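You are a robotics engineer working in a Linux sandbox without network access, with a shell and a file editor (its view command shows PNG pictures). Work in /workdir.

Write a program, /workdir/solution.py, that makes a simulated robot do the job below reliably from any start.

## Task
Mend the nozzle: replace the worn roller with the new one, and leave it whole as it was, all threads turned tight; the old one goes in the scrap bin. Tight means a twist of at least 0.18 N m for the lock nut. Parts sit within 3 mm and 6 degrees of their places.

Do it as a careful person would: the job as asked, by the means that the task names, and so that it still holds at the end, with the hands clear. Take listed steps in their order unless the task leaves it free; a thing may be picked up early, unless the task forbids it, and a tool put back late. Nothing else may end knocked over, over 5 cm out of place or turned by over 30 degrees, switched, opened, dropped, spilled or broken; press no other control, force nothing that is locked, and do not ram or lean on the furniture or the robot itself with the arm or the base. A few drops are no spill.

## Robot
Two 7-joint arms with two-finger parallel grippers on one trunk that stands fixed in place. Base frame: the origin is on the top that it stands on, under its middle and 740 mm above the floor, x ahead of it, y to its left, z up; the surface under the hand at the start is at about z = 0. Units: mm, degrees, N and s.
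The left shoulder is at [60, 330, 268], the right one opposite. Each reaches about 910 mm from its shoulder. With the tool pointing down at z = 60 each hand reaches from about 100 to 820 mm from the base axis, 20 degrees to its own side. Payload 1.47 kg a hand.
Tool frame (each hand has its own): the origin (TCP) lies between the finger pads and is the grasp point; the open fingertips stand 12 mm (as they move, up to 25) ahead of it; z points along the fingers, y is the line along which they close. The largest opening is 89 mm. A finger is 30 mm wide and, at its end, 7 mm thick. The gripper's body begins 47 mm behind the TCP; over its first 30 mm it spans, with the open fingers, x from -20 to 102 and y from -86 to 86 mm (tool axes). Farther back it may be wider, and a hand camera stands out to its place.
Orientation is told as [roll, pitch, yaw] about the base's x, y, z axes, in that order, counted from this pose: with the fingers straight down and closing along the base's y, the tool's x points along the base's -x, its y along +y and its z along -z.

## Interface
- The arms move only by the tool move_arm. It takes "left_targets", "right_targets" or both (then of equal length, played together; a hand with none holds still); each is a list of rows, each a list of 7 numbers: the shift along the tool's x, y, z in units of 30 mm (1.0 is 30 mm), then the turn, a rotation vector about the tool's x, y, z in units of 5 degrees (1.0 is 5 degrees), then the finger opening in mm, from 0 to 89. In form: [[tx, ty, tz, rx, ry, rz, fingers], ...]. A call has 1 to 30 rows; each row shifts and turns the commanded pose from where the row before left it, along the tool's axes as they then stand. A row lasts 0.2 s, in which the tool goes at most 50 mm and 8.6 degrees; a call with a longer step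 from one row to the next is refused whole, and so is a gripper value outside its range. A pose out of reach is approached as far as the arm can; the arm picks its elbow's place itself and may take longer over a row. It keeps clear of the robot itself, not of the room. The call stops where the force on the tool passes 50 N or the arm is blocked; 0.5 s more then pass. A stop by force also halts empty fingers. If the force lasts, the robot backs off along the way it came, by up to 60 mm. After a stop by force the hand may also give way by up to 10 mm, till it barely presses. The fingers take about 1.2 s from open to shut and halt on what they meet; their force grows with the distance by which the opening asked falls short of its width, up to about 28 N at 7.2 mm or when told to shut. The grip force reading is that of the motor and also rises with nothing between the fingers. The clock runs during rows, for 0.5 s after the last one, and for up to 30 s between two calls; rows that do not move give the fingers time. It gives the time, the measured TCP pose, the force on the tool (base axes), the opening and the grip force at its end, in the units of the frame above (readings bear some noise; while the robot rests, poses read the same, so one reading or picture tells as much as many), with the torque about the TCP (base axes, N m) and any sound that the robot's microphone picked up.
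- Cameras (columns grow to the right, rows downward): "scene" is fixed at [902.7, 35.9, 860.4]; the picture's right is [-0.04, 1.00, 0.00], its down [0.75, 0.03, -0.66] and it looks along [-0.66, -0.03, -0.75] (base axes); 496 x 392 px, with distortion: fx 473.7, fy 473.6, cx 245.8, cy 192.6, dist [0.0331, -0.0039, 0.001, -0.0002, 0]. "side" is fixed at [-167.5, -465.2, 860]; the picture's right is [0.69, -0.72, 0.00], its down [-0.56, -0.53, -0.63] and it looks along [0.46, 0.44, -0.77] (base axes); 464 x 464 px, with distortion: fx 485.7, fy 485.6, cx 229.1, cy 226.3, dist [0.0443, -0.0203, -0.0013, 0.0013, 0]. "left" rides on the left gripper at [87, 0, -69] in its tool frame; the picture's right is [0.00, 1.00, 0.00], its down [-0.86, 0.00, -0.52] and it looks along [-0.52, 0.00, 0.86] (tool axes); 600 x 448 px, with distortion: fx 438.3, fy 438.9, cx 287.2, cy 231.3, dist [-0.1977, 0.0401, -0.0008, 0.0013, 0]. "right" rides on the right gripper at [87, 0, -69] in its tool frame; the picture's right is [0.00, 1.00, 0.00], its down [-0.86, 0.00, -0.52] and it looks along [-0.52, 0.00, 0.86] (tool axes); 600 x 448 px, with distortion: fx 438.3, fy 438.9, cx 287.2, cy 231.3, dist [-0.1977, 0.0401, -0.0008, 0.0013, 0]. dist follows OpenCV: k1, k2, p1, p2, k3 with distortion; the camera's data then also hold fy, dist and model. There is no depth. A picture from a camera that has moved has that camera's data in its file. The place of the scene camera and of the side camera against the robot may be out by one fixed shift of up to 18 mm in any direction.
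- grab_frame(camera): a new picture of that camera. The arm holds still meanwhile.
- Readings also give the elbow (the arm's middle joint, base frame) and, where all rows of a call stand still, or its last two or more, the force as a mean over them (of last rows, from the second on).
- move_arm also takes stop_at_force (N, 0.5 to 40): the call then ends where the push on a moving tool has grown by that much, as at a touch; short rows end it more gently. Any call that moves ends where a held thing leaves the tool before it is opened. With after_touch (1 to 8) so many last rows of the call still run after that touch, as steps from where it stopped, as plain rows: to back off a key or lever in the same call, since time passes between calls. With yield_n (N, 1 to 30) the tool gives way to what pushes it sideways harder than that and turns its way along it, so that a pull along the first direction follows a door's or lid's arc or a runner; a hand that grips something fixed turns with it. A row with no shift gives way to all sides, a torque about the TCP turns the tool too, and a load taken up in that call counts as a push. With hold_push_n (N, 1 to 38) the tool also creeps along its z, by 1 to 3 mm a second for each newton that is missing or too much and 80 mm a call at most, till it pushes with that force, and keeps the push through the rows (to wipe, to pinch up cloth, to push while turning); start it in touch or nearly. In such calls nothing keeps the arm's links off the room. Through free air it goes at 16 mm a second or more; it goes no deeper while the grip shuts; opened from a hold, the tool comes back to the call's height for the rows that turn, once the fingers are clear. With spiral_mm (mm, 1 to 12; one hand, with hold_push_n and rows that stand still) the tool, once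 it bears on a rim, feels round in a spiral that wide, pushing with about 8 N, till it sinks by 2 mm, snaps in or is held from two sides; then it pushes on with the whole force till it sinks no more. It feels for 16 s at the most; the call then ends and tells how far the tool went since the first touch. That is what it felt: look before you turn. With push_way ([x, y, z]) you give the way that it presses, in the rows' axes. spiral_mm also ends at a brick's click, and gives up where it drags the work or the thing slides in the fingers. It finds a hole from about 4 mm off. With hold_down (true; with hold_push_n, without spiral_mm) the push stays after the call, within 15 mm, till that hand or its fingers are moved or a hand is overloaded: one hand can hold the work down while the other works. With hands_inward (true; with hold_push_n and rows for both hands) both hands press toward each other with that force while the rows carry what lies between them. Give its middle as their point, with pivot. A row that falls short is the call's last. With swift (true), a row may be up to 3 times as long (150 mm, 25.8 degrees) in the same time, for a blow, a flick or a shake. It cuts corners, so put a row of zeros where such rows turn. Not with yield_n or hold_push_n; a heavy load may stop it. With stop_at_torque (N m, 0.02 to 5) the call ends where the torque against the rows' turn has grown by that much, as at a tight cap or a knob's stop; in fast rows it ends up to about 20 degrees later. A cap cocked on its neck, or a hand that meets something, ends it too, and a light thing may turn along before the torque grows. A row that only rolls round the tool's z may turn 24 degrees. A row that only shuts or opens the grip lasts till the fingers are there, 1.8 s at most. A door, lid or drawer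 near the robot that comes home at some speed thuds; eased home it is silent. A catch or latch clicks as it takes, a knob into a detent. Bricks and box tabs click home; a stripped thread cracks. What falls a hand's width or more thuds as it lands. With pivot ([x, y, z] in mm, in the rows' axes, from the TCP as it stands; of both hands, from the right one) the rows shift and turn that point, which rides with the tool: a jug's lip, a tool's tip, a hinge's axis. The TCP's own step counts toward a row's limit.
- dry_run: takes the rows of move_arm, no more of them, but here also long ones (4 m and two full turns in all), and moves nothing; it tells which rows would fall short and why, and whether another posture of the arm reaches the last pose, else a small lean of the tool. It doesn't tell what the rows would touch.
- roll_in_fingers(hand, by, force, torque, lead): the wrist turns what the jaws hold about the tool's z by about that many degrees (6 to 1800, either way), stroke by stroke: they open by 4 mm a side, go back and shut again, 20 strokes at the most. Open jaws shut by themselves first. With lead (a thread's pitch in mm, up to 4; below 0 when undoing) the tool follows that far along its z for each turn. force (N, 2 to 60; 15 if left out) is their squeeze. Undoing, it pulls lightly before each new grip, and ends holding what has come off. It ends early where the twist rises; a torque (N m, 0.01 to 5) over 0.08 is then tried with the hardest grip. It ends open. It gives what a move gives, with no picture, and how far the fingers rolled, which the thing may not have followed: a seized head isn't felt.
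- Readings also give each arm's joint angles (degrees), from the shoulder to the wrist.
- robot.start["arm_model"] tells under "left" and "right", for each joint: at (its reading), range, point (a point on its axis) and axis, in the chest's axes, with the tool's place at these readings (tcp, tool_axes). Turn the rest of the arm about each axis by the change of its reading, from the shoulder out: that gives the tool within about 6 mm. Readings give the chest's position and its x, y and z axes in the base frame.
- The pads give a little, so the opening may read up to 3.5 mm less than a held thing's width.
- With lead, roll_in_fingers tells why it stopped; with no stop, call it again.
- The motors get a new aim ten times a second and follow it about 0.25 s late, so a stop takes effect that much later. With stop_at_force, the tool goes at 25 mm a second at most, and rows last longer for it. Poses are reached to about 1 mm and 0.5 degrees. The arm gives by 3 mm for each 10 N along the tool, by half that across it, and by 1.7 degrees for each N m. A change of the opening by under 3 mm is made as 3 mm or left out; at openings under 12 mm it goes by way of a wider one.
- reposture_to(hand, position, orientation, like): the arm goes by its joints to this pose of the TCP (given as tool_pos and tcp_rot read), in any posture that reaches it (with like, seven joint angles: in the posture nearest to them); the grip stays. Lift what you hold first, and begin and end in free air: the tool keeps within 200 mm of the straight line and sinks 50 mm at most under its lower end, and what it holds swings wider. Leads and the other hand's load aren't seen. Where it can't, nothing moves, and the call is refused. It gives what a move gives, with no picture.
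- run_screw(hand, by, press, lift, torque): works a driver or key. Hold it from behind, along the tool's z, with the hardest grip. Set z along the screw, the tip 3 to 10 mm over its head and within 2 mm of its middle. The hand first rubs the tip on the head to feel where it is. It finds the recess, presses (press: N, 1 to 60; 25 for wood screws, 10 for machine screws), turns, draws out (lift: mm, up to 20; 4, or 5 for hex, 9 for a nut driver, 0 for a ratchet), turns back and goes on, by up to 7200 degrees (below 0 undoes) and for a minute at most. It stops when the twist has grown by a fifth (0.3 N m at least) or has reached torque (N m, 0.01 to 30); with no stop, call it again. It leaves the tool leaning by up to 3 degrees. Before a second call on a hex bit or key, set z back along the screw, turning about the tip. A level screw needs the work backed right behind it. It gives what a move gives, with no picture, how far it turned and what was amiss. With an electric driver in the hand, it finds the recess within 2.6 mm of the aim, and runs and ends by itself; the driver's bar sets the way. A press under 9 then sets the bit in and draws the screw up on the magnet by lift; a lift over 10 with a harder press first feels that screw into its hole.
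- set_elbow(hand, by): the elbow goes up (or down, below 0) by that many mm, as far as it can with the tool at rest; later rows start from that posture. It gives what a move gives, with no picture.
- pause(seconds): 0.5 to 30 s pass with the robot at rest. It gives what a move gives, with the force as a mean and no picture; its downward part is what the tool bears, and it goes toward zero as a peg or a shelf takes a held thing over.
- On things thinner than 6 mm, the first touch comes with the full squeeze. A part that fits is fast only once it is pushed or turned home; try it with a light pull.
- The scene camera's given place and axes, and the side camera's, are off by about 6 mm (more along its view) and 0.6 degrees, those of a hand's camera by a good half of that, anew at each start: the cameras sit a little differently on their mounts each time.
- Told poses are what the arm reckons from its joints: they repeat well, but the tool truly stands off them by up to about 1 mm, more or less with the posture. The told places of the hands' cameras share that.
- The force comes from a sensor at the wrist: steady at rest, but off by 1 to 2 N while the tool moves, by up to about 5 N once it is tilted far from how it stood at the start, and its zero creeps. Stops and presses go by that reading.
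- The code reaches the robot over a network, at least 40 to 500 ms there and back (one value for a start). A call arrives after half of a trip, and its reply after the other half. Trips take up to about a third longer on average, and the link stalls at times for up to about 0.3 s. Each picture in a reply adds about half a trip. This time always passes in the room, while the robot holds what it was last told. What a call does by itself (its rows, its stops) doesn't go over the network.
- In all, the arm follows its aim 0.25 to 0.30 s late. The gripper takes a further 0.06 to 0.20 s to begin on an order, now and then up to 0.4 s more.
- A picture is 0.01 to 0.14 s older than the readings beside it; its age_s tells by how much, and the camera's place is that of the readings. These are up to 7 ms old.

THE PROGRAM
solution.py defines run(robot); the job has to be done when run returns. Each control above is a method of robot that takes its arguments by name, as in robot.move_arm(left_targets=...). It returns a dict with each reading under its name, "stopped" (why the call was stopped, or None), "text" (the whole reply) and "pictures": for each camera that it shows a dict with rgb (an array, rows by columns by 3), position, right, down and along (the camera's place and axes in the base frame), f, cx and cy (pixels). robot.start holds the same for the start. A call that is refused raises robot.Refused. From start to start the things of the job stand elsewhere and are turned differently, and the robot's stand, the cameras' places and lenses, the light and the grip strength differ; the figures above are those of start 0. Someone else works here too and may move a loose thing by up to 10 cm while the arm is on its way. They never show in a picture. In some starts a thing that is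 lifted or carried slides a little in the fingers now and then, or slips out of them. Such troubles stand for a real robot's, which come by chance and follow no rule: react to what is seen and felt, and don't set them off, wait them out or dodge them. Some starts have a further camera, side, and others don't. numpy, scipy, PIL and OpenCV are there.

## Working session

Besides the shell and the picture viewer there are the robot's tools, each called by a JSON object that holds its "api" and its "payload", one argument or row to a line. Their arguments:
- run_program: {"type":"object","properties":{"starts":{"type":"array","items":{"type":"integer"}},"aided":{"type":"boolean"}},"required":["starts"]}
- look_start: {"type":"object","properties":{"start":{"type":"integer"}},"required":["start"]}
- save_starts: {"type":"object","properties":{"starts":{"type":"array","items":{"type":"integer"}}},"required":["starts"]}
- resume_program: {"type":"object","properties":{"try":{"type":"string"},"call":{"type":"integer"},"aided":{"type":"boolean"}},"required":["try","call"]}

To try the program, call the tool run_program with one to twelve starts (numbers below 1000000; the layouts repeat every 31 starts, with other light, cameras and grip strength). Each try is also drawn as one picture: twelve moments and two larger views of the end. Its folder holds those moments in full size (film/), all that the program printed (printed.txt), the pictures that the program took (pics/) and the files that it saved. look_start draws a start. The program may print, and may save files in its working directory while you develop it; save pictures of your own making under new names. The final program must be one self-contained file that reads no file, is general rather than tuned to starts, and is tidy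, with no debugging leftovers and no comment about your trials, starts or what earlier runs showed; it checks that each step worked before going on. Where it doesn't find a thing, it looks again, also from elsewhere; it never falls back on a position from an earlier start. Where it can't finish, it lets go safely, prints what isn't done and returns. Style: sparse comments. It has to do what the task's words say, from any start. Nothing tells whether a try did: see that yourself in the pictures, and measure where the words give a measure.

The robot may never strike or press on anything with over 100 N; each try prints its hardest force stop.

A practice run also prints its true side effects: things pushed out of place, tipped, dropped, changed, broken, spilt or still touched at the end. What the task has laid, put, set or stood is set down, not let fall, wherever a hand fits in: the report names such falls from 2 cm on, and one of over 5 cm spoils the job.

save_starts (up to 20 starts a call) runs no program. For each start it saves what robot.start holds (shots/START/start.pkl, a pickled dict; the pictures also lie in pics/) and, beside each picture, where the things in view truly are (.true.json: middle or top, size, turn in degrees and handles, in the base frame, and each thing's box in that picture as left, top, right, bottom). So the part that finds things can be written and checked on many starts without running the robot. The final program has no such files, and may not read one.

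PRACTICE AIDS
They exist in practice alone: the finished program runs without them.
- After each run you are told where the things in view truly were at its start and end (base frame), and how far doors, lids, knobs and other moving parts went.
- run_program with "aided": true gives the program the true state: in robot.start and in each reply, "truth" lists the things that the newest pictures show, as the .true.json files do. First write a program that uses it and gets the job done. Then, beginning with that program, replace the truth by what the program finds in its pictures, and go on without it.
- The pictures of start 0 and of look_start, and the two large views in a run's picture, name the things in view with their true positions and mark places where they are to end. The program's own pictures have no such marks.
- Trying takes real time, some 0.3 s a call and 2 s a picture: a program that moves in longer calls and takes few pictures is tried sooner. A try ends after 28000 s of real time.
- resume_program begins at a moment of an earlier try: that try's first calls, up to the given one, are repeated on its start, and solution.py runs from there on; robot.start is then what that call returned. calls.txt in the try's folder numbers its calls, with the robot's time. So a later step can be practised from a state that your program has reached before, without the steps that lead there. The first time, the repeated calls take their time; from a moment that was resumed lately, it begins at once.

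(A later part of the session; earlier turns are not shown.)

```bash
cd /workdir; ls; ls runs | tail -15; wc -l src/*.py; cat src/job.py
```

```text
__pycache__
pics
runs
shots
solution.py
src
start0
tools
view
031_start27
031_start5
031_start8
032_start15
032_start20
032_start21
032_start22
032_start23
032_start24
032_start25
032_start26
032_start28
032_start29
032_start30
032_start7
  152 src/hand.py
  758 src/job.py
  164 src/motion.py
  177 src/parts.py
  211 src/vision.py
 1462 total


# ---------------------------------------------------------------- the job

NUT_GRIP = pose(-5, 0, 20) @ DOWN
STROKE_Z, TIGHT, TIGHT_ENOUGH, FALLEN = 73.5, 0.26, 0.21, 25
OVERVIEWS = (("right", -330, 180), ("left", 330, 180), ("left", 0, 180), ("left", 520, 180), ("right", -520, 180),
             ("right", -450, 90), ("right", -250, 270), ("left", 450, 270), ("left", 250, 90))

# Boxes are (x from, x to, y from, y to, top).
NOZZLE_BOXES = [(-130, 40, -137, 137, 20), (-107, -103, -124, 124, 52), (-33, -29, -124, 124, 52),
                (-107, -29, -124, -100, 52), (-107, -29, 100, 124, 52), (-29, 22, -112, 112, 37),
                (-22, 22, -128, -108, 50), (-22, 22, 108, 128, 50), (19, 85, -18, 18, 53),
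                (-6, 6, -82, -70, STUD_TOP), (-6, 6, 70, 82, STUD_TOP)]
FIXED_BOXES = [(-60, 62, -50, 50, 900), (0, 122, 268, 392, 300), (0, 122, -392, -268, 300), (738, 999, -999, 999, 900)]
LEAFLET_STEPS = ((0, 30), (11, 60), (22, 100), (36, 150), (54, 200), (72, 265))


class Part:
    def __init__(self, name, find, shape, boxes, room, widths=None, stands=0.0, distance=280, pace=30, tug=10):
        self.name, self.find, self.shape, self.boxes, self.room = name, find, shape, boxes, room
        self.widths, self.stands, self.distance, self.pace, self.tug = widths, stands, distance, pace, tug
        self.place = self.view = None

    @property
    def footing(self):
        """The frame of its boxes, which stand upright however the part lies."""
        return self.place if lean(self.place) < FALLEN else pose(*self.place[:3, 3], heading(self.place))

    @property
    def middle(self):
        x0, x1, y0, y1, top = self.boxes[0]
        return self.footing @ pose((x0 + x1) / 2, (y0 + y1) / 2, top / 2)

    def hides(self, view, place):
        """Whether what shows at that place in the view is this part."""
        if self.place is None:
            return False
        point = view.onto(view.project(place[None, :3, 3]), self.middle[2, 3])
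        return covers(self.footing, self.boxes[0], point)[0] < 4


def leaflet_boxes(foot, half_width, depth):
    return [(foot, (x, depth - x, -half_width, half_width, top)) for x, top in LEAFLET_STEPS]


def covers(frame, box, points):
    """How far each point is outside the box; below zero within it."""
    x, y, z = apply(inv(frame), points).T
    return np.max([box[0] - x, x - box[1], box[2] - y, y - box[3], z - box[4]], axis=0)


def crossing(views, places):
    """The point nearest to the lines of sight to the places."""
    rays = [place[:3, 3] - view.frame[:3, 3] for view, place in zip(views, places)]
    across = [1.0001 * np.eye(3) - np.outer(ray, ray) / (ray @ ray) for ray in rays]
    return np.linalg.solve(sum(across), sum(a @ place[:3, 3] for a, place in zip(across, places)))


def roller_grip(offset, tilt=0.0, flip=0, height=15.0):
    """The camera looks along the roller from the end that the grip is offset toward."""
    return pose(pitch=tilt) @ pose(yaw=flip) @ pose(0, -offset, height, 90) @ DOWN


def stray_nut_grip(slant, yaw=0, pitch=-18, clearance=0.7, aside=0):
    """A grip on a nut that lies at that slant, with the fingertips just above what it lies on."""
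    offset = (2 if pitch < 0 else -3 - pitch / 7) if slant > 135 else -3
    tool = pose(yaw=yaw, pitch=pitch) @ pose(offset + aside, 0, 21) @ DOWN
    tool = raised(tool, max(clearance - nut_height(slant) - apply(tool, outline(36))[:, 2].min(), 0))
    return pose(pitch=slant) @ tool


class Job:
    def __init__(self, robot):
        self.hands = {name: Hand(robot, name) for name in SHOULDERS}
        self.troubles = (Setback, robot.Refused, np.linalg.LinAlgError)
        self.nozzle, self.bare = None, np.zeros(len(CELLS), bool)
        self.leaflet, self.blocked, self.reserved, self.failed_grips = [], [], [], []
        roller = [(-21, 21, -ROLLER_HALF, ROLLER_HALF, 21)], (-50, 50, -128, 128), (33, 45), 20.0
        self.plate = Part("sole plate", find_plate, plate_shape,
                          [(-111, -25, -124, 124, PLATE_Z), (-25, 19, -108, 108, SHELF_Z), (-7, 7, -19, 19, 54)],
                          (-121, 29, -134, 134), (11, 17), -DECK_Z)
        self.nuts = [Part("lock nut", find_nuts, nut_shape, [(-13, 13, -13, 13, 13)],
                          (-44, 44, -38, 38), (15, 28), NUT_STANDS, pace=14, tug=3.5) for _ in range(2)]
        self.new = Part("new roller", find_new_roller, drum_shape, *roller)
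        self.worn = Part("worn roller", find_worn_roller, worn_shape, *roller)
        self.bin = Part("scrap bin", find_bin, bin_shape, [(-BIN_X, BIN_X, -BIN_Y, BIN_Y, BIN_Z)],
                        (-BIN_X, BIN_X, -BIN_Y, BIN_Y), distance=400)
        self.parts = [self.plate, *self.nuts, self.new, self.worn, self.bin]

    # ---- room to move

    def hand_for(self, *places):
        return self.use(min(self.hands.values(), key=lambda hand: max(map(hand.stretch, places))))

    def use(self, hand):
        for other in self.hands.values():
            if other is not hand:
                other.stand_by()
        return hand

    def others(self, but):
        return [part for part in self.parts if part is not but and part.place is not None]

    def obstacles(self, but=None):
        return ([(np.eye(4), box) for box in FIXED_BOXES] + [(self.nozzle, box) for box in NOZZLE_BOXES]
                + self.leaflet + [(part.footing, box) for part in self.others(but) for box in part.boxes])

    def gap(self, points, but=None):
        return min(covers(where, box, points).min() for where, box in self.obstacles(but))

    def cost(self, hand, frame, opening, but=None, margin=8.0):
        """Zero for a tool pose within reach and with a margin to everything around."""
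        points = apply(frame, outline(opening))
        gap = self.gap(points, but)
        return max(margin - gap, 0) + 4 * max(-gap, -3 - points[:, 2].min(), 0) + hand.strain(frame)

    def spots(self, part):
        """Free patches of table, each with a penalty for being far off, not seen to be bare or needed otherwise."""
        def cells(boxes):
            return np.any([covers(where, box, CELLS) <= 0 for where, box in boxes], axis=0)

        needed = [(other.footing, (*other.room, 99)) for other in self.others(part)] + self.reserved
        doubt = (6.0 * ~self.bare + 12 * cells(needed) + 1e6 * cells(self.obstacles(part) + self.blocked)).reshape(CELL_ROWS, -1)
        doubt[[0, -1]] = doubt[:, [0, -1]] = 1e6
        x0, x1, y0, y1 = part.room
        spots = []
        for yaw, size in ((0, (y1 - y0, x1 - x0)), (90, (x1 - x0, y1 - y0))):
            cost = cv2.boxFilter(doubt, -1, [round(side / CELL) | 1 for side in size], normalize=False).ravel()
            cost += np.linalg.norm(CELLS[:, :2] - part.middle[:2, 3], axis=1) + yaw
            for _ in range(20):
                cell = CELLS[cost.argmin()]
                spot = pose(*cell, yaw) @ pose(-(x0 + x1) / 2, 0, part.stands)
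                spots += [(spot, cost.min() / 40)] * bool(cost.min() < 1e6)
                cost[np.linalg.norm(CELLS - cell, axis=1) < 60] = 1e7
        if not spots:
            raise Setback(f"there is no room to put the {part.name} down")
        return spots

    # ---- looking

    def overview(self):
        for name, y, yaw in OVERVIEWS:
            hand = self.use(self.hands[name])
            hand.travel(pose(365, y, 398, yaw, 9) @ DOWN, over=398, opening=89)
            yield hand.snap()

    def outlooks(self, hand, part):
        """Poses that show the part's place along up to four clearly different, free lines of sight."""
        def trouble(frame):
            hidden = self.gap(apply(frame @ CAMERA, np.outer(np.arange(-90, -10, 5), [0, 0, 1]))
                              + part.middle[:3, 3] - (frame @ CAMERA)[:3, 3], part)
            return (20 * self.cost(hand, frame, 89, margin=25) + 20 * np.clip(10 - hidden, 0, 20)
                    + abs(hand.wrist_turn(frame)[0] - hand.wrist_turn(hand.aim)[0]))

        frames = [(outlook(part.middle, farther * part.distance, yaw, pitch), penalty) for yaw in range(0, 360, 15)
                  for farther, pitch, penalty in ((1, 8, 0), (1.4, 8, 250), (1, 30, 300), (1.2, 50, 350))]
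        chosen = []
        for frame, _ in sorted(frames, key=lambda f: trouble(f[0]) + f[1]):
            if (all(lean(inv(frame @ CAMERA) @ other @ CAMERA) > 21 for other in chosen)
                    and self.cost(hand, frame, 89, margin=10) < 4):
                chosen.append(frame)
        return chosen[:4]

    def sightings(self, part, view):
        alike = [other for other in (*self.nuts, self.new) if part in self.nuts and other is not part]
        return [place for place in part.find(view) if not any(other.hides(view, place) for other in alike)]

    def locate(self, part):
        """Measures the part from two sides; where it isn't any more, searches the whole table."""
        last, refuted = part.place, []
        if last is not None and self.measure(part):
            return part.place
        self.measure_leaflet()
        for view in self.overview():
            for place in self.sightings(part, view):
                log("hint", part.name, place)  #D
                if all(apart(place, other) > 40 for other in refuted):
                    part.place = place
                    if self.measure(part):
                        return part.place
                    refuted.append(place)
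        part.place = last
        raise Setback(f"the {part.name} is not to be seen")

    def measure(self, part, again=True):
        hand, before = self.hand_for(part.place), part.place
        views, places = [], []
        for frame in self.outlooks(hand, part):
            hand.travel(frame, opening=89)
            view = hand.snap()
            found = self.sightings(part, view)
            if not found:
                log("unseen", part.name, hand)  #D
                continue
            views, places = views[-1:] + [view], places[-1:] + [min(found, key=lambda place: apart(place, before))]
            if len(views) == 2:
                middle = crossing(views, places)
                if part in self.nuts:
                    place, score = fit_nut(views, middle)
                else:
                    guesses = [pose(*(middle - place[:3, 3])) @ place for place in (*places, before)]
                    place, score = max((fit(views, part.shape, guess, LEVEL) for guess in guesses), key=lambda f: f[1])
                log("loc", part.name, place, score, view)  #D
                drawn = place[0, 3] > LEAFLET_X + 20 and place[2, 3] > part.stands + 12
                if score > 0.55 and not drawn:
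                    part.place, part.view = place, view
                    return True
        if again and places and apart(places[-1], before) > 40:
            part.place = places[-1]
            return self.measure(part, again=False)
        return False

    def measure_shell(self, hand):
        for yaw in (180, 150, 210):
            hand.travel(outlook(self.nozzle @ pose(-60, 0, RIM_Z), 270, yaw, 25), opening=89)
            place, score = fit([hand.snap()], shell_shape, self.nozzle, FLAT)
            log("shell", place, score)  #D
            if score > 0.7:
                self.nozzle = place
                return
        raise Setback("the open nozzle is not to be seen")

    def measure_leaflet(self):
        """Until it is measured, the leaflet is taken to stand anywhere behind the nozzle."""
        hand = self.hand_for(self.nozzle)
        hand.travel(outlook(self.nozzle @ pose(170), 520, 180, 43), opening=89)
        for foot in find_leaflet(hand.snap(), self.nozzle):
            log("leaflet", foot, foot @ pose(96))  #D
            self.leaflet = leaflet_boxes(foot, 214, 196)

    def survey(self):
        sought, seen = (self.plate, self.bin, self.new), {}
        for count, view in enumerate(self.overview()):
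            self.bare |= bare_table(view)
            seen.update({part: view for part in sought if part.find(view)})
            if count >= 2 and len(seen) == len(sought):
                break
        if self.plate not in seen:
            raise Setback("the nozzle is not to be seen")
        place = find_plate(seen.pop(self.plate))[0]
        self.nozzle = pose(*place[:2, 3], 0, heading(place))
        for hand in self.hands.values():
            self.calibrate(self.use(hand))
        for part, view in seen.items():
            part.place = next(iter(part.find(view)), None)
        self.leaflet = leaflet_boxes(self.nozzle @ pose(115), 900, 500)
        self.plate.place, self.worn.place = self.nozzle, self.nozzle @ SEAT
        for nut, side in zip(self.nuts, (-1, 1)):
            nut.place = self.nozzle @ pose(0, side * STUD_Y, NUT_SEATED)
        self.reserved = [(self.plate_berth()[1], (*self.plate.room, 99))]
        return True

    def calibrate(self, hand):
        """Finds how the camera sits on the hand, from the sole plate seen all round."""
        middle = self.nozzle @ pose(-37, 0, 200)
        stop = hand.wrist_turn(middle)[1]
        frames = [pose(*middle[:3, 3], stop + turn) for turn in (90, 180, 270)]
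        frames += [pose(*apply(self.nozzle, (-25, y, 140)), stop + 270) for y in (-60, 60)]
        views = []
        for frame in frames:
            hand.travel(frame @ DOWN, opening=89)
            views.append(hand.snap())
        place, score = fit(views, plate_shape, self.nozzle, (10, 10, 0.01, 0.01, 0.01, 2), (16, 10, 6, 3, 2), True)
        log("cal", hand.name, place, score, hand.eye.mount)  #D
        if score < 0.7:
            hand.eye.mount = np.eye(4)
            raise Setback("the sole plate can't be measured")
        self.nozzle = place
        for view in views:
            self.bare |= bare_table(view)

    # ---- handling

    def grip_cost(self, hand, part, tool, opening, margin=8.0):
        """Grows with the lack of room, and with the failed tries that were like this one."""
        failures = sum(apart(tool, old) < 15 and np.linalg.norm(turn_of(inv(old) @ tool)) < 17 for old in self.failed_grips)
        return self.cost(hand, tool, opening, part, margin) + 15 * failures

    def best_grip(self, hand, part, grips, opening):
        return min(grips, key=lambda g: self.grip_cost(hand, part, part.place @ g[0], opening) + g[1])[0]

    def approach(self, hand, part, grip, opening):
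        """Hovers over the grip and makes sure that the part is still there."""
        hand.travel(part.place @ grip @ pose(z=-HOVER), opening=opening)
        view = hand.snap()
        place, score = fit([view], part.shape, part.place, (3, 3, 3, 0.01, 0.01, 1))
        log("hover", part.name, place[:3, 3] - part.place[:3, 3], score)  #D
< truncated lines 320-475 >
...t grip's penalty."""
        slant, (x, y, z) = lean(nut.place), nut.place[:3, 3]
        slant = 0 if slant < FALLEN else 180 if slant > 180 - FALLEN else slant
        on_table = z < nut_height(slant) + 4
        if slant % 180:
            yaws = [(math.degrees(math.atan2(*-nut.place[1::-1, 2])), turn) for turn in range(0, 360, 90)]
        else:
            yaws = [(yaw, 0) for yaw in range(0, 360, 15)]
        styles = [(0 if slant else 7, -18), (4, 0), (6, 20)]
        styles += [(12, 55)] if on_table else [(4 + high, 0, high, aside) for high in (2, 9, 13) for aside in (-9, 0, 14)]
        for (yaw, turn), (penalty, *style) in itertools.product(yaws, styles):
            place = pose(x, y, nut_height(slant) if on_table else z, yaw, -slant)
            yield place, stray_nut_grip(slant, turn, *style), penalty + 4 * bool(turn)

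    def drag(self, nut):
        """Presses lightly on a hemmed-in nut with the shut fingertips, and draws it toward more room."""
        hand, middle = self.hand_for(nut.place), pose(*nut.place[:3, 3])
        rim = [(13 * math.cos(angle), 13 * math.sin(angle), -4) for angle in np.arange(0, 6.3, 0.5)]
        ways = [middle @ pose(yaw=yaw) @ pose(x=20) @ pose(yaw=-yaw) for yaw in range(0, 360, 20)]
        way = max(ways, key=lambda way: sum(min(self.gap(apply(way, np.multiply(rim, share)), nut), 6) for share in (0, 1)))
        top = 25 + nut_height(180 - lean(nut.place))
        tools = [middle @ pose(yaw=yaw) @ pose(4, 0, top) @ DOWN for yaw in range(0, 360, 15)]
        tool = min(tools, key=lambda tool: self.grip_cost(hand, nut, tool, 0))
        self.failed_grips.append(tool)
        hand.travel(raised(tool, 30), opening=0)
        hand.move(raised(tool, 5), raised(tool, -6), step=2, stop_at_force=2)
        hand.move(raised(hand.aim, -1.2), rest=2)
        log("press", tool @ DOWN, way, hand)  #D
        hand.move(way @ inv(middle) @ hand.aim, step=2, stop_at_force=8)
        log("drag", hand)  #D
        hand.move(raised(hand.aim, 30), step=10)

    def fetch_nut(self, nut):
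        """Brings a stray nut into the open, and turns it as far upright as one grip allows."""
        def cost(hand, opening, place, grip, penalty):
            tool = place @ grip
            return self.grip_cost(hand, nut, tool, opening, 12) + penalty + hand.stretch(tool) / 100 - opening / 2

        if nut.place[0, 3] > LEAFLET_X - 20:
            self.measure_leaflet()
        if len(self.failed_grips) % 3 == 2:
            return self.drag(nut)
        ways = [(hand, opening, *way) for way in self.stray_grips(nut) for hand in self.hands.values() for opening in (30, 36)]
        hand, opening, nut.place, grip, _ = min(ways, key=lambda way: cost(*way))
        log("fetch", lean(nut.place), nut.place @ grip @ DOWN, opening, cost(hand, opening, nut.place, grip, 0))  #D
        self.use(hand).stand_by()
        hand.unwind(50)
        self.pick(hand, nut, grip, opening, short=8)
        if abs(hand.grip[2, 1]) > 0.5:
            spun = [pose(yaw=spin) @ hand.grip for spin in range(-60, 61, 5)]
            hand.grip = min(spun, key=lambda grip: lean(nut.place @ grip @ DOWN))
        self.park(hand, stray=True)

    def take_off_nut(self, nut, side):
        came_off = not self.on_stud(nut, side)
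        try:
            if self.locate(nut)[2, 3] < 25:
                return True
        except Setback:
            if came_off:  # it may lie behind a roller, and is sought again when it is needed
                return True
            raise
        if not self.on_stud(nut, side):
            return self.fetch_nut(nut)
        hand = self.hand_for(nut.place)
        self.unscrew(hand, nut, side)
        self.park(hand)

    def set_on_stud(self, hand, nut, side):
        self.pick_nut(hand, nut)
        goal = self.stud(side) @ pose(z=NUT_LOOSE, yaw=270)
        hand.carry(goal, self.headroom(hand, goal))
        view = self.check_grip(hand, nut_shape, (4, 0.3, 3, 0.3, 5, 0.01))
        stud, score = fit([view], stud_shape, self.stud(side), FLAT)
        log("stud", stud[:2, 3] - self.stud(side)[:2, 3], score)  #D
        if score > 0.4:
            goal = self.stud(side, stud) @ pose(z=NUT_LOOSE, yaw=270)
        gap = hand.lower(goal)
        log("set", gap, hand)  #D
        if gap > 3:
            hand.play([[0] * 7] * 10, hold_push_n=6, spiral_mm=4)
            log("spiral", hand.held[2, 3] - goal[2, 3], hand)  #D
        if hand.held[2, 3] > goal[2, 3] + 3:
            raise Setback("the lock nut doesn't find its stud")
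        nut.place, hand.load = goal, None
        hand.fingers(31)
        hand.move(raised(hand.aim, 25), step=12)

    def twist(self, hand):
        lever = (hand.tool[:3, 3] - apply(hand.tool, (-5, 0, 0))) / 1000
        return hand.read("torque")[2] + np.cross(lever, hand.force)[2]

    def tighten(self, hand, nut, side):
        """Runs the nut down, then turns it on in small steps; gives the twist that it took."""
        stud = self.reach_nut(hand, nut, side, 270)
        for stroke in range(22):
            if self.turn(hand, 180, 8, 1.0 if stroke < 3 else 0.5, stop_at_torque=0.1):
                self.retake(hand, stud, 270)
                idle, twists = self.twist(hand), []
                for count in range(24):
                    self.turn(hand, 5, 2, rest=2)
                    twists.append(self.twist(hand) - idle)
                    if max(twists) > TIGHT or (count > 4 and max(twists) < 0.06):
                        break
                log("twists", stroke, idle, np.array(twists) * 100)  #D
                if max(twists) > TIGHT_ENOUGH:
                    hand.release()
                    return max(twists)
            self.retake(hand, stud, 270)
        raise Setback("the lock nut doesn't turn tight")

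    def put_on_nut(self, nut, side):
        place = self.locate(nut)
        in_the_open = lean(place) < FALLEN and self.gap(place[None, :3, 3], nut) > 28
        if not in_the_open and not self.on_stud(nut, side):
            return self.fetch_nut(nut)
        hand = self.hand_for(place, self.stud(side))
        if not self.on_stud(nut, side):
            self.set_on_stud(hand, nut, side)
        self.tighten(hand, nut, side)
        return self.locate(nut)[2, 3] < NUT_SEATED + 1.5

    # ---- the sole plate

    def plate_berth(self):
        """The hand and the spot that suit the sole plate best."""
        def cost(hand, spot, far):
            stretch = max(hand.stretch(spot), hand.stretch(self.plate.place))
            return far + stretch / 40 + max(stretch - REACH, 0)

        ways = [(hand, *spot) for spot in self.spots(self.plate) for hand in self.hands.values()]
        return min(ways, key=lambda way: cost(*way))[:2]

    def pick_plate(self, hand, goal):
        opening = 18 if apart(self.plate.place, self.nozzle) < 20 else 23
        grips = [pose(0, 0, 64.5, yaw) @ DOWN for yaw in (90, 270)]
        grips = [(grip, hand.strain(goal @ grip) + abs(hand.wrist_turn(goal @ grip)[0] - 180) / 90) for grip in grips]
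        self.pick(hand, self.plate, self.best_grip(hand, self.plate, grips, opening), opening)

    def park_plate(self):
        self.reserved = []
        hand, spot = self.plate_berth()
        self.pick_plate(self.use(hand), spot)
        self.park(hand)

    def take_off_plate(self):
        place = self.locate(self.plate)
        if place[2, 3] < 10 - DECK_Z and lean(place) < 5:
            return True
        self.park_plate()

    def put_on_plate(self):
        place = self.locate(self.plate)
        if apart(place, self.nozzle) < 3 and abs(place[2, 3]) < 1.5 and lean(place) < 1.2:
            self.nozzle = pose(*place[:2, 3], 0, heading(place))
            return True
        if place[2, 3] > 20 - DECK_Z and apart(place, self.nozzle) < 200:
            return self.park_plate()
        hand = self.hand_for(place, self.nozzle)
        self.measure_shell(hand)
        self.pick_plate(hand, self.nozzle)
        goal = self.nozzle @ pose(x=1.2)  # so that its step passes the rim
        hand.carry(goal, 42)
        self.check_grip(hand, held_plate_shape, (0.5, 6, 5, 4, 0.5, 0.5))
        gap = hand.lower(goal, 4)
        log("plate", gap, hand)  #D
        if gap > 4:
            hand.play([[0] * 7] * 10, hold_push_n=7, spiral_mm=4)
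            log("spiral", hand.held[2, 3], hand)  #D
        if hand.held[2, 3] > 6:
            raise Setback("the sole plate doesn't find its studs")
        hand.release()

    # ---- the rollers

    def feel_in(self, hand, goal):
        """Gets the fingers down between roller and walls; the torque tells which of them has landed on a rim."""
        for _ in range(10):
            hand.move(at_height(goal, RIM_Z + 19), step=3, stop_at_force=5, rest=2)
            force, torque = hand.force, np.array(hand.read("torque"))
            hand.move(at_height(goal, hand.tool[2, 3] - 5), step=2, rest=2)
            log("feel", hand)  #D
            side = np.sign((hand.read("torque") - torque) @ goal[:3, 0])
            if hand.force[2] - force[2] < 3:
                hand.move(goal, step=3, stop_at_force=10)
                return
            hand.move(at_height(goal, hand.tool[2, 3] + 2.5))
            goal = goal @ pose(y=0.6 * side)
        raise Setback("the fingers can't get at the worn roller")

    def scrap_worn_roller(self):
        scrap, place = self.locate(self.bin), self.locate(self.worn)
        scrap = pose(*scrap[:2, 3], 0, wrapped(heading(scrap), 180))
        x, y, z = (inv(scrap) @ place)[:3, 3]
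        if abs(x) < BIN_X - 20 and abs(y) < 35 and z < BIN_FLOOR + 30:
            return True
        hand = self.hand_for(place, scrap)
        grips = [(roller_grip(offset, 0, flip, 16), abs(offset) / 15) for offset in range(-60, 61, 15) for flip in (0, 180)]
        if covers(self.nozzle, (-103, -33, -40, 40, RIM_Z), place[None, :3, 3])[0] < 0:
            grip = min(grips, key=lambda g: hand.strain(place @ g[0]) + g[1])[0]
            self.approach(hand, self.worn, grip, 41)
            self.feel_in(hand, self.worn.place @ grip)
            self.take(hand, self.worn)
        else:
            self.pick(hand, self.worn, self.best_grip(hand, self.worn, grips, 52), 52, short=5)
        log("worn", hand)  #D
        goal = min((scrap @ pose(z=BIN_FLOOR + 20, yaw=yaw) for yaw in (0, 180)),
                   key=lambda goal: abs(hand.wrist_turn(goal @ hand.grip)[0] - 180))
        hand.lift(105)
        self.check_grip(hand, worn_shape, (0.5, 0.5, 4, 8, 0.01, 0.5))
        hand.carry(goal, 105)
        self.check_grip(hand, worn_shape, (0.5, 0.5, 4, 8, 0.01, 0.5))
        gap = hand.lower(goal)
        log("bin", gap, hand)  #D
        if gap > 10:
            raise Setback("the worn roller doesn't go into the bin")
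        hand.release()

    def put_in_new_roller(self):
        new, seat = self.new, self.nozzle @ SEAT
        place = self.locate(new)
        if np.linalg.norm(place[:3, 3] - seat[:3, 3]) < 3.5 and abs(place[:3, 1] @ seat[:3, 1]) > math.cos(0.03):
            return True
        square = squared(new.view, place)
        roll = turn_of(inv(place) @ square)[1]
        log("roll", roll)  #D
        hand = self.hand_for(place, seat)
        if abs(roll) < 4 and apart(place, seat) > 60:
            self.measure_shell(hand)
        tilt = roll if abs(roll) < 4 else np.clip(roll / 2, -15, 15)
        grips = [(roller_grip(offset, tilt, flip, 15 + abs(tilt) / 8), abs(offset - 30) / 20)
                 for offset in range(-75, 76, 15) for flip in (0, 180)]
        grip = self.best_grip(hand, new, grips, 52)
        self.pick(hand, new, grip, 52, short=6)
        hand.grip = pose(pitch=-roll) @ hand.grip
        if hand.grip[1, 0] > 0:
            hand.grip = pose(yaw=180) @ hand.grip
        log("grip", hand.grip)  #D
        if abs(roll) < 4 and hand.grip[1, 3] < -10:
            self.insert(hand)
        else:
            self.park(hand)

    def insert(self, hand):
        """Sets one end block into its slot, holds it against the end wall and lays the other in."""
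        seat = min((self.nozzle @ SEAT @ pose(yaw=yaw) for yaw in (0, 180)),
                   key=lambda seat: abs(hand.wrist_turn(seat @ hand.grip)[0] - 180))

        def slanted(push, depth, tilt):
            corner = pose(0, ROLLER_HALF + push, RIM_Z - SEAT[2, 3], roll=-tilt)
            return seat @ corner @ pose(0, -ROLLER_HALF, 15 - depth)

        hand.carry(slanted(-3.5, 0, 5), 100)
        self.check_grip(hand, drum_shape, (0.5, 6, 4, 4, 0.01, 0.5))
        gap = hand.lower(raised(slanted(-3.5, 8, 5), 5), 5)
        log("low end", gap + 5, hand)  #D
        if gap > -2:
            raise Setback("the new roller doesn't find its slot")
        hand.bear(slanted(-3.5, 8, 5), rest=2)
        idle = hand.force
        for push in np.arange(1.0, 15, 1.5):
            hand.bear(slanted(push, 8, 5), step=1.5, rest=2)
            if (idle - hand.force) @ seat[:3, 1] > 6:
                break
        log("pushed", push, hand)  #D
        hand.bear(slanted(push, 8, 0), turn=1, step=3, stop_at_force=8, rest=2)
        log("level", hand)  #D
        hand.bear(slanted(push - 1, 13.5, 0), step=3, stop_at_force=12, rest=2)
        log("down", hand)  #D
        hand.release()

    # ---- the whole

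    def steps(self):
        nuts = list(zip(self.nuts, (-1, 1), ("right", "left")))
        return [("looking the nozzle over", self.survey, ()),
                *[(f"taking off the {name} lock nut", self.take_off_nut, (nut, side)) for nut, side, name in nuts],
                ("taking off the sole plate", self.take_off_plate, ()),
                ("scrapping the worn roller", self.scrap_worn_roller, ()),
                ("putting in the new roller", self.put_in_new_roller, ()),
                ("putting back the sole plate", self.put_on_plate, ()),
                *[(f"tightening the {name} lock nut", self.put_on_nut, (nut, side)) for nut, side, name in nuts]]

    def achieve(self, step, arguments):
        """A step acts on what it sees, and is repeated till it reports its goal as reached."""
        for _ in range(TRIES):
            try:
                if step(*arguments):
                    return True
            except self.troubles as trouble:
                print(f"Setback: {trouble}.")
                self.recover()
        return False

    def withdraw(self):
        for hand in self.hands.values():
            hand.deadline = math.inf
        self.recover()
        for hand in self.hands.values():
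            with contextlib.suppress(*self.troubles):
                hand.stand_by()


def run(robot):
    job = Job(robot)
    steps = job.steps()
    try:
        while steps and job.achieve(*steps[0][1:]):
            mark(job, steps[0][0])  #D
            steps.pop(0)
    except OutOfTime:
        print("Out of time.")
    finally:
        job.withdraw()
    print("Not done: " + ", ".join(step[0] for step in steps) + "." if steps else "The nozzle is mended.")
```

```bash
cd /workdir; sed -n 268,440p src/job.py
```

```text
            raise Setback("the sole plate can't be measured")
        self.nozzle = place
        for view in views:
            self.bare |= bare_table(view)

    # ---- handling

    def grip_cost(self, hand, part, tool, opening, margin=8.0):
        """Grows with the lack of room, and with the failed tries that were like this one."""
        failures = sum(apart(tool, old) < 15 and np.linalg.norm(turn_of(inv(old) @ tool)) < 17 for old in self.failed_grips)
        return self.cost(hand, tool, opening, part, margin) + 15 * failures

    def best_grip(self, hand, part, grips, opening):
        return min(grips, key=lambda g: self.grip_cost(hand, part, part.place @ g[0], opening) + g[1])[0]

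    def approach(self, hand, part, grip, opening):
        """Hovers over the grip and makes sure that the part is still there."""
        hand.travel(part.place @ grip @ pose(z=-HOVER), opening=opening)
        view = hand.snap()
        place, score = fit([view], part.shape, part.place, (3, 3, 3, 0.01, 0.01, 1))
        log("hover", part.name, place[:3, 3] - part.place[:3, 3], score)  #D
        if score < 0.45 or apart(place, part.place) > 6:
            raise Setback(f"the {part.name} has moved")
        camera = view.frame[2, 3]
        part.place = view.nearer(place, (camera - part.place[2, 3]) / (camera - place[2, 3]))

    def pick(self, hand, part, grip, opening, short=3.0):
        self.failed_grips.append(part.place @ grip)
        self.approach(hand, part, grip, opening)
        goal = part.place @ grip
        if hand.move(goal, step=3, stop_at_force=4):
            hand.move(raised(hand.aim, 0.7))
        log("pick", part.name, hand, goal[2, 3])  #D
        if hand.tool[2, 3] > goal[2, 3] + short:
            raise Setback(f"the fingers can't get at the {part.name}")
        self.take(hand, part)
        self.failed_grips.clear()

    def take(self, hand, part):
        hand.close_on(part.name, *part.widths)
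        centred = pose(y=(inv(hand.tool) @ part.place)[1, 3])
        hand.load, hand.grip = part, inv(part.place) @ hand.tool @ centred

    def check_grip(self, hand, shape, slack):
        """Looks whether the load has slid or tipped in the fingers, and allows for it."""
        view = hand.snap()
        expected = view.tool @ inv(hand.grip)
        for tip in (0, -10, 10, -20, 20):
            guess = view.tool @ pose(z=18, pitch=tip) @ pose(z=-18) @ inv(hand.grip)
            place, score = fit([view], shape, guess, slack, (30, 16, 8, 4, 2))
            slid = inv(expected) @ place
            log("held", hand.load.name, slid, score)  #D
            if score > 0.4:
                if np.linalg.norm(slid[:3, 3]) > 2.5 or np.linalg.norm(turn_of(slid)) > 1.5:
                    hand.grip = inv(place) @ view.tool
                return view
        raise Setback(f"the {hand.load.name} doesn't sit right in the fingers")

    def ways_down(self, hand, spot):
        """The poses that the load may take on a spot, each with a penalty."""
        part = hand.load
        if part in self.nuts and lean(part.place) > FALLEN:
            return self.ways_upright(hand, spot)
        step = 360 if part is self.plate else 15 if part in self.nuts else 180
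        goals = [spot @ pose(yaw=yaw) for yaw in range(0, 360, step)]
        return [(goal, abs(hand.wrist_turn(goal @ hand.grip)[0] - hand.wrist_turn(hand.aim)[0]) / 90) for goal in goals]

    def ways_upright(self, hand, spot):
        """Slants from which a fallen nut settles nearer to upright. The arm tilts best sideways, far from the trunk."""
        ways = []
        for yaw, slant in itertools.product(range(0, 360, 30), (0, 13, 46, 90, 103, 180)):
            goal = at_height(spot, nut_height(slant)) @ pose(yaw=yaw, pitch=-slant)
            tool = goal @ hand.grip
            tilt = lean(tool @ DOWN)
            if tilt < 70:
                awkward = abs(abs(hand.wrist_turn(tool)[0] - 180) - 75) / 20 + max(280 - (tool @ pose(z=-247))[0, 3], 0) / 8
                next_grip = self.cost(hand, goal @ stray_nut_grip(slant), 36, hand.load, 15) if slant > FALLEN else 0
                ways.append((goal, slant / 5 + next_grip + awkward * (0.3 + tilt / 60)))
        return ways

    def park(self, hand, stray=False):
        """Sets the load down on a free spot nearby."""
        part = hand.load
        for _ in range(3):
            ways = [(self.cost(hand, goal @ hand.grip, hand.bite + 7, part, 16 if stray else 8) + penalty + far, goal, spot)
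                    for spot, far in self.spots(part) for goal, penalty in self.ways_down(hand, spot)]
            cost, goal, spot = min(ways, key=lambda way: way[0])
            if stray:
                hand.carry_then_tilt(goal, part.stands + BIN_Z + 8)
            else:
                hand.carry(goal, self.headroom(hand, goal))
            gap = hand.lower(goal)
            log("park", part.name, gap, hand, goal, cost, lean(hand.tool @ DOWN), np.array(hand.read("joint angles")))  #D
            if gap < 10:
                return hand.release()
            self.blocked.append((spot, (*np.multiply(part.room, 0.5), 99)))
        raise Setback(f"the {part.name} can't be put down")

    def headroom(self, hand, goal):
        """The height at which the load clears the bin or, for a nut that stays close by, the nozzle."""
        close_by = hand.load in self.nuts and max(apart(hand.held, self.nozzle), apart(goal, self.nozzle)) < 200
        return hand.load.stands + (PLATE_Z if close_by else BIN_Z) + 7

    def recover(self):
        """Leaves both hands empty and above the work."""
        for hand in self.hands.values():
            if hand.load and hand.holds:
                with contextlib.suppress(*self.troubles):
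                    self.park(hand, stray=hand.load in self.nuts)
            if hand.load and hand.holds:
                hand.move(at_height(hand.aim, 28), step=4, stop_at_force=4)
            if hand.load:
                hand.load.place, hand.load = at_height(hand.held, min(hand.held[2, 3], hand.load.stands + 20)), None
            if hand.opening == 0:
                hand.fingers(min(hand.width + 7, 89))
            if hand.aim[2, 3] < CLEAR_Z:
                hand.move(at_height(hand.aim, CLEAR_Z), step=5, stop_at_force=15)

    # ---- the nuts

    def stud(self, side, at=None):
        frame = self.nozzle @ pose(0, side * STUD_Y)
        return frame if at is None else pose(*at[:2, 3], 0, heading(frame))

    def on_stud(self, nut, side):
        return apart(nut.place, self.stud(side)) < 5 and nut.place[2, 3] < NUT_LOOSE + 3

    def retake(self, hand, stud, yaw):
        """Opens, swings back above the plate's step and takes the nut afresh."""
        grip = stud @ pose(z=STROKE_Z, yaw=yaw) @ pose(-5) @ DOWN
        back = (hand.wrist_turn(hand.aim)[0] - hand.wrist_turn(grip)[0]) / 8
        rows = [[0] * 6, [0] * 6, [0, 0, hand.aim[2, 3] - STROKE_Z - 11, 0, 0, 0], [0] * 6]
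        rows += [[0, 0, 0, 0, 0, back]] * 8 * (abs(back) > 1)
        if hand.play([row + [31] for row in rows], pivot=[-5, 0, 0]):
            raise Setback("the hand was held up over the lock nut")
        hand.go(grip, step=6)
        hand.close_on("lock nut", 22, 28)

    def turn(self, hand, angle, rows, sink=0.0, rest=0, **options):
        return hand.play([[0, 0, sink / rows, 0, 0, angle / rows, 0]] * rows + [[0] * 7] * rest,
                         pivot=[-5, 0, 0], **options)

    def reach_nut(self, hand, nut, side, yaw):
        nut.place = at_height(self.stud(side, nut.place), nut.place[2, 3])
        self.approach(hand, nut, pose(yaw=yaw) @ NUT_GRIP, 33)
        stud = self.stud(side, nut.place)
        hand.move(stud @ pose(z=STROKE_Z + 1, yaw=yaw) @ pose(-5) @ DOWN, step=3, stop_at_force=4)
        if hand.tool[2, 3] > STROKE_Z + 4:
            raise Setback("the fingers can't get at the lock nut")
        hand.close_on(nut.name, *nut.widths)
        return stud

    def unscrew(self, hand, nut, side):
        stud = self.reach_nut(hand, nut, side, 90)
        strokes = round(2 * (NUT_LOOSE - nut.place[2, 3]))
        for stroke in range(26):
            if self.turn(hand, -180, 8, -0.5):
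                raise Setback("the hand was held up while undoing the lock nut")
            if stroke >= strokes:
                nut.place = at_height(stud, NUT_LOOSE + 0.5)
                grip = inv(nut.place) @ hand.tool
                free = not hand.move(raised(hand.aim, 5), step=0.7, stop_at_force=3)
                log("pull", stroke, hand)  #D
                if free:
                    hand.load, hand.grip = nut, grip
                    return
            self.retake(hand, stud, 90)
        raise Setback("the lock nut won't come off")

    def pick_nut(self, hand, nut):
        nut.place = pose(*nut.place[:3, 3])
        grips = [(pose(yaw=yaw) @ NUT_GRIP, abs(wrapped(yaw - 270)) / 90) for yaw in range(0, 360, 15)]
        self.pick(hand, nut, self.best_grip(hand, nut, grips, 36), 36)
```

```bash
cd /workdir; cat src/motion.py src/hand.py
```

```text
import contextlib
import itertools
import math

import cv2
import numpy as np
from scipy.spatial.transform import Rotation

DOWN = np.diag([-1.0, 1.0, -1.0, 1.0])
TIME_LIMIT, TRIES = 3000, 14
SHOULDERS = {"left": (60, 330), "right": (60, -330)}


def pose(x=0.0, y=0.0, z=0.0, yaw=0.0, pitch=0.0, roll=0.0):
    frame = np.eye(4)
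    frame[:3, :3] = Rotation.from_euler("xyz", [roll, pitch, yaw], degrees=True).as_matrix()
    frame[:3, 3] = x, y, z
    return frame


def inv(frame):
    return np.linalg.inv(frame)


def apply(frame, points):
    return np.asarray(points, float) @ frame[:3, :3].T + frame[:3, 3]


def heading(frame):
    return math.degrees(math.atan2(-frame[0, 1], frame[1, 1]))


def lean(frame):
    return math.degrees(math.acos(np.clip(frame[2, 2], -1, 1)))


def apart(one, other):
    return math.hypot(*(one[:2, 3] - other[:2, 3]))


def turn_of(frame):
    return Rotation.from_matrix(frame[:3, :3]).as_rotvec(degrees=True)


def step_pose(six):
    frame = np.eye(4)
    frame[:3, :3] = Rotation.from_rotvec(six[3:], degrees=True).as_matrix()
    frame[:3, 3] = six[:3]
    return frame


def raised(frame, by):
    return pose(z=by) @ frame


def at_height(frame, z):
    return raised(frame, z - frame[2, 3])


def wrapped(angle, period=360):
    return (angle + period / 2) % period - period / 2


class OutOfTime(Exception):
    pass


class Setback(Exception):
    """A try at a step went wrong; the step can be taken up again."""


class Arm:
    """One arm; `aim` tracks the commanded tool pose that the rows are relative to."""

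    def __init__(self, robot, name):
        self.robot, self.name = robot, name
        self.reply = robot.start
        self.deadline = robot.start["t"] + TIME_LIMIT
        self.aim = self.tool
        self.opening = 0.0 if self.read("grasp_force") > 5 else min(self.width, 89.0)

    def read(self, key):
        return self.reply[f"{self.name}_{key}"]

    @property
    def tool(self):
        roll, pitch, yaw = self.read("tcp_rot")
        return pose(*self.read("tool_pos"), yaw, pitch, roll) @ DOWN

    @property
    def width(self):
        return self.read("grip_width")

    @property
    def force(self):
        return np.array(self.reply.get(f"{self.name}_mean force", self.read("ft_force")), float)

    def wrist_turn(self, frame):
        """Heading counted from the wrist's end stop, and the bearing of that stop."""
        x, y = SHOULDERS[self.name]
        stop = math.degrees(math.atan2(frame[1, 3] - y, frame[0, 3] - x))
        return (heading(frame) - stop) % 360, stop

    def path(self, goal, step, turn):
        """Poses from the aim to the goal, wide of the arm's base and turning the way that the wrist allows."""
        start = self.aim
        joint = self.read("joint angles")[6]
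        wound = (180 + joint if self.name == "left" else 180 - joint) + self.wrist_turn(start)[1]
        yaw0 = wound + wrapped(heading(start) - wound)
        yaw1 = sum(self.wrist_turn(goal))
        shift = goal[:3, 3] - start[:3, 3]
        if abs(wrapped(yaw1 - yaw0)) < 5 and np.linalg.norm(shift[:2]) < 50:
            yaw1 = yaw0 + wrapped(yaw1 - yaw0)
        lean0 = pose(yaw=-yaw0) @ start
        lean = turn_of(inv(lean0) @ pose(yaw=-yaw1) @ goal)
        base = np.array(SHOULDERS[self.name])
        closest = min(np.linalg.norm(start[:2, 3] - base), np.linalg.norm(goal[:2, 3] - base), 240)
        line = start[:3, 3] + np.outer(np.linspace(0, 1, 41), shift)
        out = line[:, :2] - base
        line[:, :2] = base + out * np.maximum(closest / np.linalg.norm(out, axis=1, keepdims=True), 1)
        way = np.r_[0, np.cumsum(np.linalg.norm(np.diff(line, axis=0), axis=1) + 1e-9)]
        count = max(math.ceil(way[-1] / step), math.ceil((abs(yaw1 - yaw0) + np.linalg.norm(lean)) / turn))
        frames = [start]
        for share in np.arange(1, count + 1) / count:
            frame = pose(yaw=yaw0 + share * (yaw1 - yaw0)) @ lean0 @ step_pose([0, 0, 0, *(share * lean)])
            frame[:3, 3] = [np.interp(share * way[-1], way, axis) for axis in line.T]
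            frames.append(frame)
        return frames

    def play(self, rows, **options):
        """Runs rows of (mm, degrees, opening); true if they were stopped or fell short."""
        if self.reply["t"] > self.deadline:
            raise OutOfTime
        scaled = [[float(v) for v in np.divide(row, [30, 30, 30, 5, 5, 5, 1])] for row in rows]
        self.reply = self.robot.move_arm(**{f"{self.name}_targets": scaled}, **options)
        self.opening = rows[-1][6]
        pivot = pose(*options.get("pivot", (0, 0, 0)))
        before = self.aim
        for row in rows:
            self.aim = self.aim @ pivot @ step_pose(row[:6]) @ inv(pivot)
        miss = inv(self.aim) @ self.tool
        miss = np.r_[miss[:3, 3], turn_of(miss)]
        short = np.linalg.norm(miss[:3]) > 6 or np.linalg.norm(miss[3:]) > 4
        if self.reply["stopped"] or "hold_push_n" in options or short:
            self.aim = self.tool
        elif np.linalg.norm(self.force) < 4:
            far = np.linalg.norm(self.aim[:3, 3] - before[:3, 3]) > 60 or np.linalg.norm(miss[:3]) > 1.5
            self.aim = self.aim @ step_pose(miss * (0.7 if far else 0.25))
        return bool(self.reply["stopped"]) or (short and "hold_push_n" not in options)

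    def move(self, *goals, opening=None, step=45.0, turn=8.0, rest=0, **options):
        opening = self.opening if opening is None else opening
        for goal in goals:
            frames = self.path(goal, step, turn)
            steps = [inv(a) @ b for a, b in zip(frames, frames[1:])]
            rows = [[*s[:3, 3], *turn_of(s), opening] for s in steps] + [[0] * 6 + [opening]] * rest
            for first in range(0, len(rows), 30):
                if self.play(rows[first:first + 30], **options):
                    return True
        return False

    def fingers(self, opening):
        self.play([[0] * 6 + [opening]] * 3)
        return self.width


# ---------------------------------------------------------------- the hands

CLEAR_Z, HOVER, REACH = 125.0, 70.0, 660.0
LEAFLET_X, LEAFLET_CLEAR_Z = 440.0, 300.0
EASY_POSTURE = [-34, -35, 0, 130, 0, 85, -34]


def outlook(target, distance, yaw, pitch):
    """The tool pose from which the hand's camera has the target in the middle."""
    frame = pose(yaw=yaw, pitch=pitch) @ DOWN
    return pose(*(target[:3, 3] - (frame @ CAMERA @ pose(z=distance))[:3, 3])) @ frame


def outline(opening):
    """Points on the outside of the gripper, in the tool frame."""
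    half = opening / 2
    finger = [(x, half + y, 25) for x in (-15.5, -8, 0, 8, 15.5) for y in (0, 7)]
    finger += [(x, half + y, z) for x in (-7, 7) for y, z in ((14.6, 17), (22, -5), (34, -20))]
    body = [(x, y, -47) for x in (-20, 20, 60, 102) for y in (0, 25)] + [(0, half + 42, -47), (115, 25, -80)]
    body += [(-20, 0, -75), (-20, 45, -75), (-42, 0, -100), (-25, 50, -100)]
    body += [(x, y, z) for x, y in ((-50, 0), (-35, 40), (0, 55), (60, 30)) for z in (-130, -165, -200)]
    points = np.array(finger + body, float)
    return np.vstack([points, points * [1, -1, 1]])


class Hand(Arm):
    def __init__(self, robot, name):
        super().__init__(robot, name)
        x, y = SHOULDERS[name]
        self.eye = Eye(inv(self.tool) @ camera_frame(robot.start["pictures"][name]))
        self.rest = pose(x + 240, 1.5 * y, 350, 180) @ DOWN
        self.load, self.grip, self.bite, self.stuck = None, None, 0.0, False

    def snap(self):
        return View(self.robot.grab_frame(camera=self.name)["pictures"][self.name], self.eye)

    def stretch(self, frame):
        return apart(frame, pose(*SHOULDERS[self.name]))

    def strain(self, frame):
        """Zero for a pose that the arm takes easily; grows beyond its reach or its joints' ranges."""
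        wrist = frame @ pose(z=-247)
        span = math.hypot(self.stretch(wrist) - 76, wrist[2, 3] - 268)
        return (max(abs(self.wrist_turn(frame)[0] - 180) - 155, 0) + max(lean(frame @ DOWN) - 62, 0)
                + max(self.stretch(frame) - REACH, span - 640, 0)
                + max(200 - self.stretch(frame @ pose(z=-150)), 165 - span, 0) / 5)

    def go(self, *goals, **options):
        if self.move(*goals, **options):
            log("heldup", self, goals[-1], np.array(self.read("joint angles")))  #D
            self.stuck = not self.reply["stopped"]
            raise Setback(f"the {self.name} hand was held up ({self.reply['stopped'] or 'out of reach'})")

    def travel(self, goal, over=CLEAR_Z, **options):
        """Up, across and down."""
        if max(self.aim[0, 3], goal[0, 3]) > LEAFLET_X:
            over = max(over, LEAFLET_CLEAR_Z)
        if self.aim[2, 3] < (CLEAR_Z - 15 if self.stuck else over - 3):
            self.go(at_height(self.aim, over))
        self.unwind()
        self.raise_elbow()
        self.go(*[at_height(goal, over)] * bool(goal[2, 3] < over - 3), goal, **options)

    def unwind(self, limit=110):
        """Brings an arm that has wound itself up back to an easy posture."""
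        if self.stuck or abs(self.read("joint angles")[2]) > limit:
            log("unwind", self, np.array(self.read("joint angles")))  #D
            self.move(self.rest)
            self.stuck = False
            self.reply = self.robot.reposture_to(hand=self.name, position=self.rest[:3, 3].tolist(),
                                                 orientation=[0, 0, 180], like=EASY_POSTURE)
            self.aim = self.tool

    def raise_elbow(self):
        elbow = np.array(self.read("elbow"))[:2] - SHOULDERS[self.name]
        x, y = self.aim[:2, 3] - SHOULDERS[self.name]
        if abs(x * elbow[1] - y * elbow[0]) > 140 * math.hypot(x, y):
            log("elbow", self, np.array(self.read("elbow")), np.array(self.read("joint angles")))  #D
            self.reply = self.robot.set_elbow(hand=self.name, by=200)
            self.aim = self.tool

    def stand_by(self):
        if np.linalg.norm(self.rest[:3, 3] - self.aim[:3, 3]) > 20:
            self.travel(self.rest, opening=89)

    def close_on(self, name, least, most):
        self.bite = self.fingers(0)
        if not least < self.bite < most:
            raise Setback(f"the fingers missed the {name}")

    @property
    def holds(self):
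        return self.opening == 0 and self.width > max(self.bite - 8, 4)

    @property
    def held(self):
        """Where the load is."""
        return self.tool @ inv(self.grip)

    def bear(self, goal, **options):
        """Moves the load to the goal; true if it touched something."""
        stopped = self.move(goal @ self.grip, **options)
        if not self.holds:
            log("slip", self, self.reply["stopped"])  #D
            raise Setback(f"the {self.load.name} slipped out of the fingers")
        return stopped

    def lift(self, over):
        here = self.aim @ inv(self.grip)
        if here[2, 3] < over - 3 and self.bear(at_height(here, over), step=5, stop_at_force=self.load.tug):
            raise Setback(f"the {self.load.name} is caught")

    def carry(self, goal, over):
        """Lifts the load, gives it the goal's tilt and takes it across to above the goal."""
        self.lift(over)
        tool = goal @ self.grip
        tilted = pose(yaw=heading(self.aim) - heading(tool)) @ tool @ inv(self.grip)
        tilted[:3, 3] = *(self.aim @ inv(self.grip))[:2, 3], over
        if 2 < np.linalg.norm(turn_of(inv(self.held) @ tilted)) < 40:
            self.convey(tilted, over)
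        self.convey(goal, over)

    def carry_then_tilt(self, goal, over):
        """Takes the load away from the leaflet, across with the tool upright, and tilts it above the goal."""
        self.lift(over)
        here = self.aim @ inv(self.grip)
        if here[0, 3] > LEAFLET_X:
            self.convey(pose(x=LEAFLET_X - 40 - here[0, 3]) @ here, over, stop_at_force=6)
        for yaw in (self.wrist_turn(self.aim)[0] + self.wrist_turn(goal)[1], heading(goal @ self.grip)):
            upright = pose(yaw=yaw) @ DOWN @ inv(self.grip)
            self.convey(pose(*goal[:3, 3] - upright[:3, 3]) @ upright, over)
        self.convey(goal, over, stop_at_force=10)

    def convey(self, place, over, **options):
        if self.bear(at_height(place, over), step=self.load.pace, turn=7, **options):
            log("convey", self, np.array(self.read("joint angles")), self.reply["stopped"])  #D
            raise Setback(f"the {self.load.name} was held up on its way")

    def lower(self, goal, force=3.0):
        """Lowers the load till it touches; gives its height above the goal."""
        gap = self.held[2, 3] - goal[2, 3]
        self.bear(raised(goal, gap), step=10, turn=3)
        self.bear(raised(goal, -5), step=max(2.0, (gap + 6) / 30), stop_at_force=force)
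        return self.held[2, 3] - goal[2, 3]

    def release(self):
        if self.load:
            self.load.place, self.load = self.held, None
        self.fingers(min(self.width + 6, 89))
        self.go(self.aim @ pose(z=-35), step=12)
```

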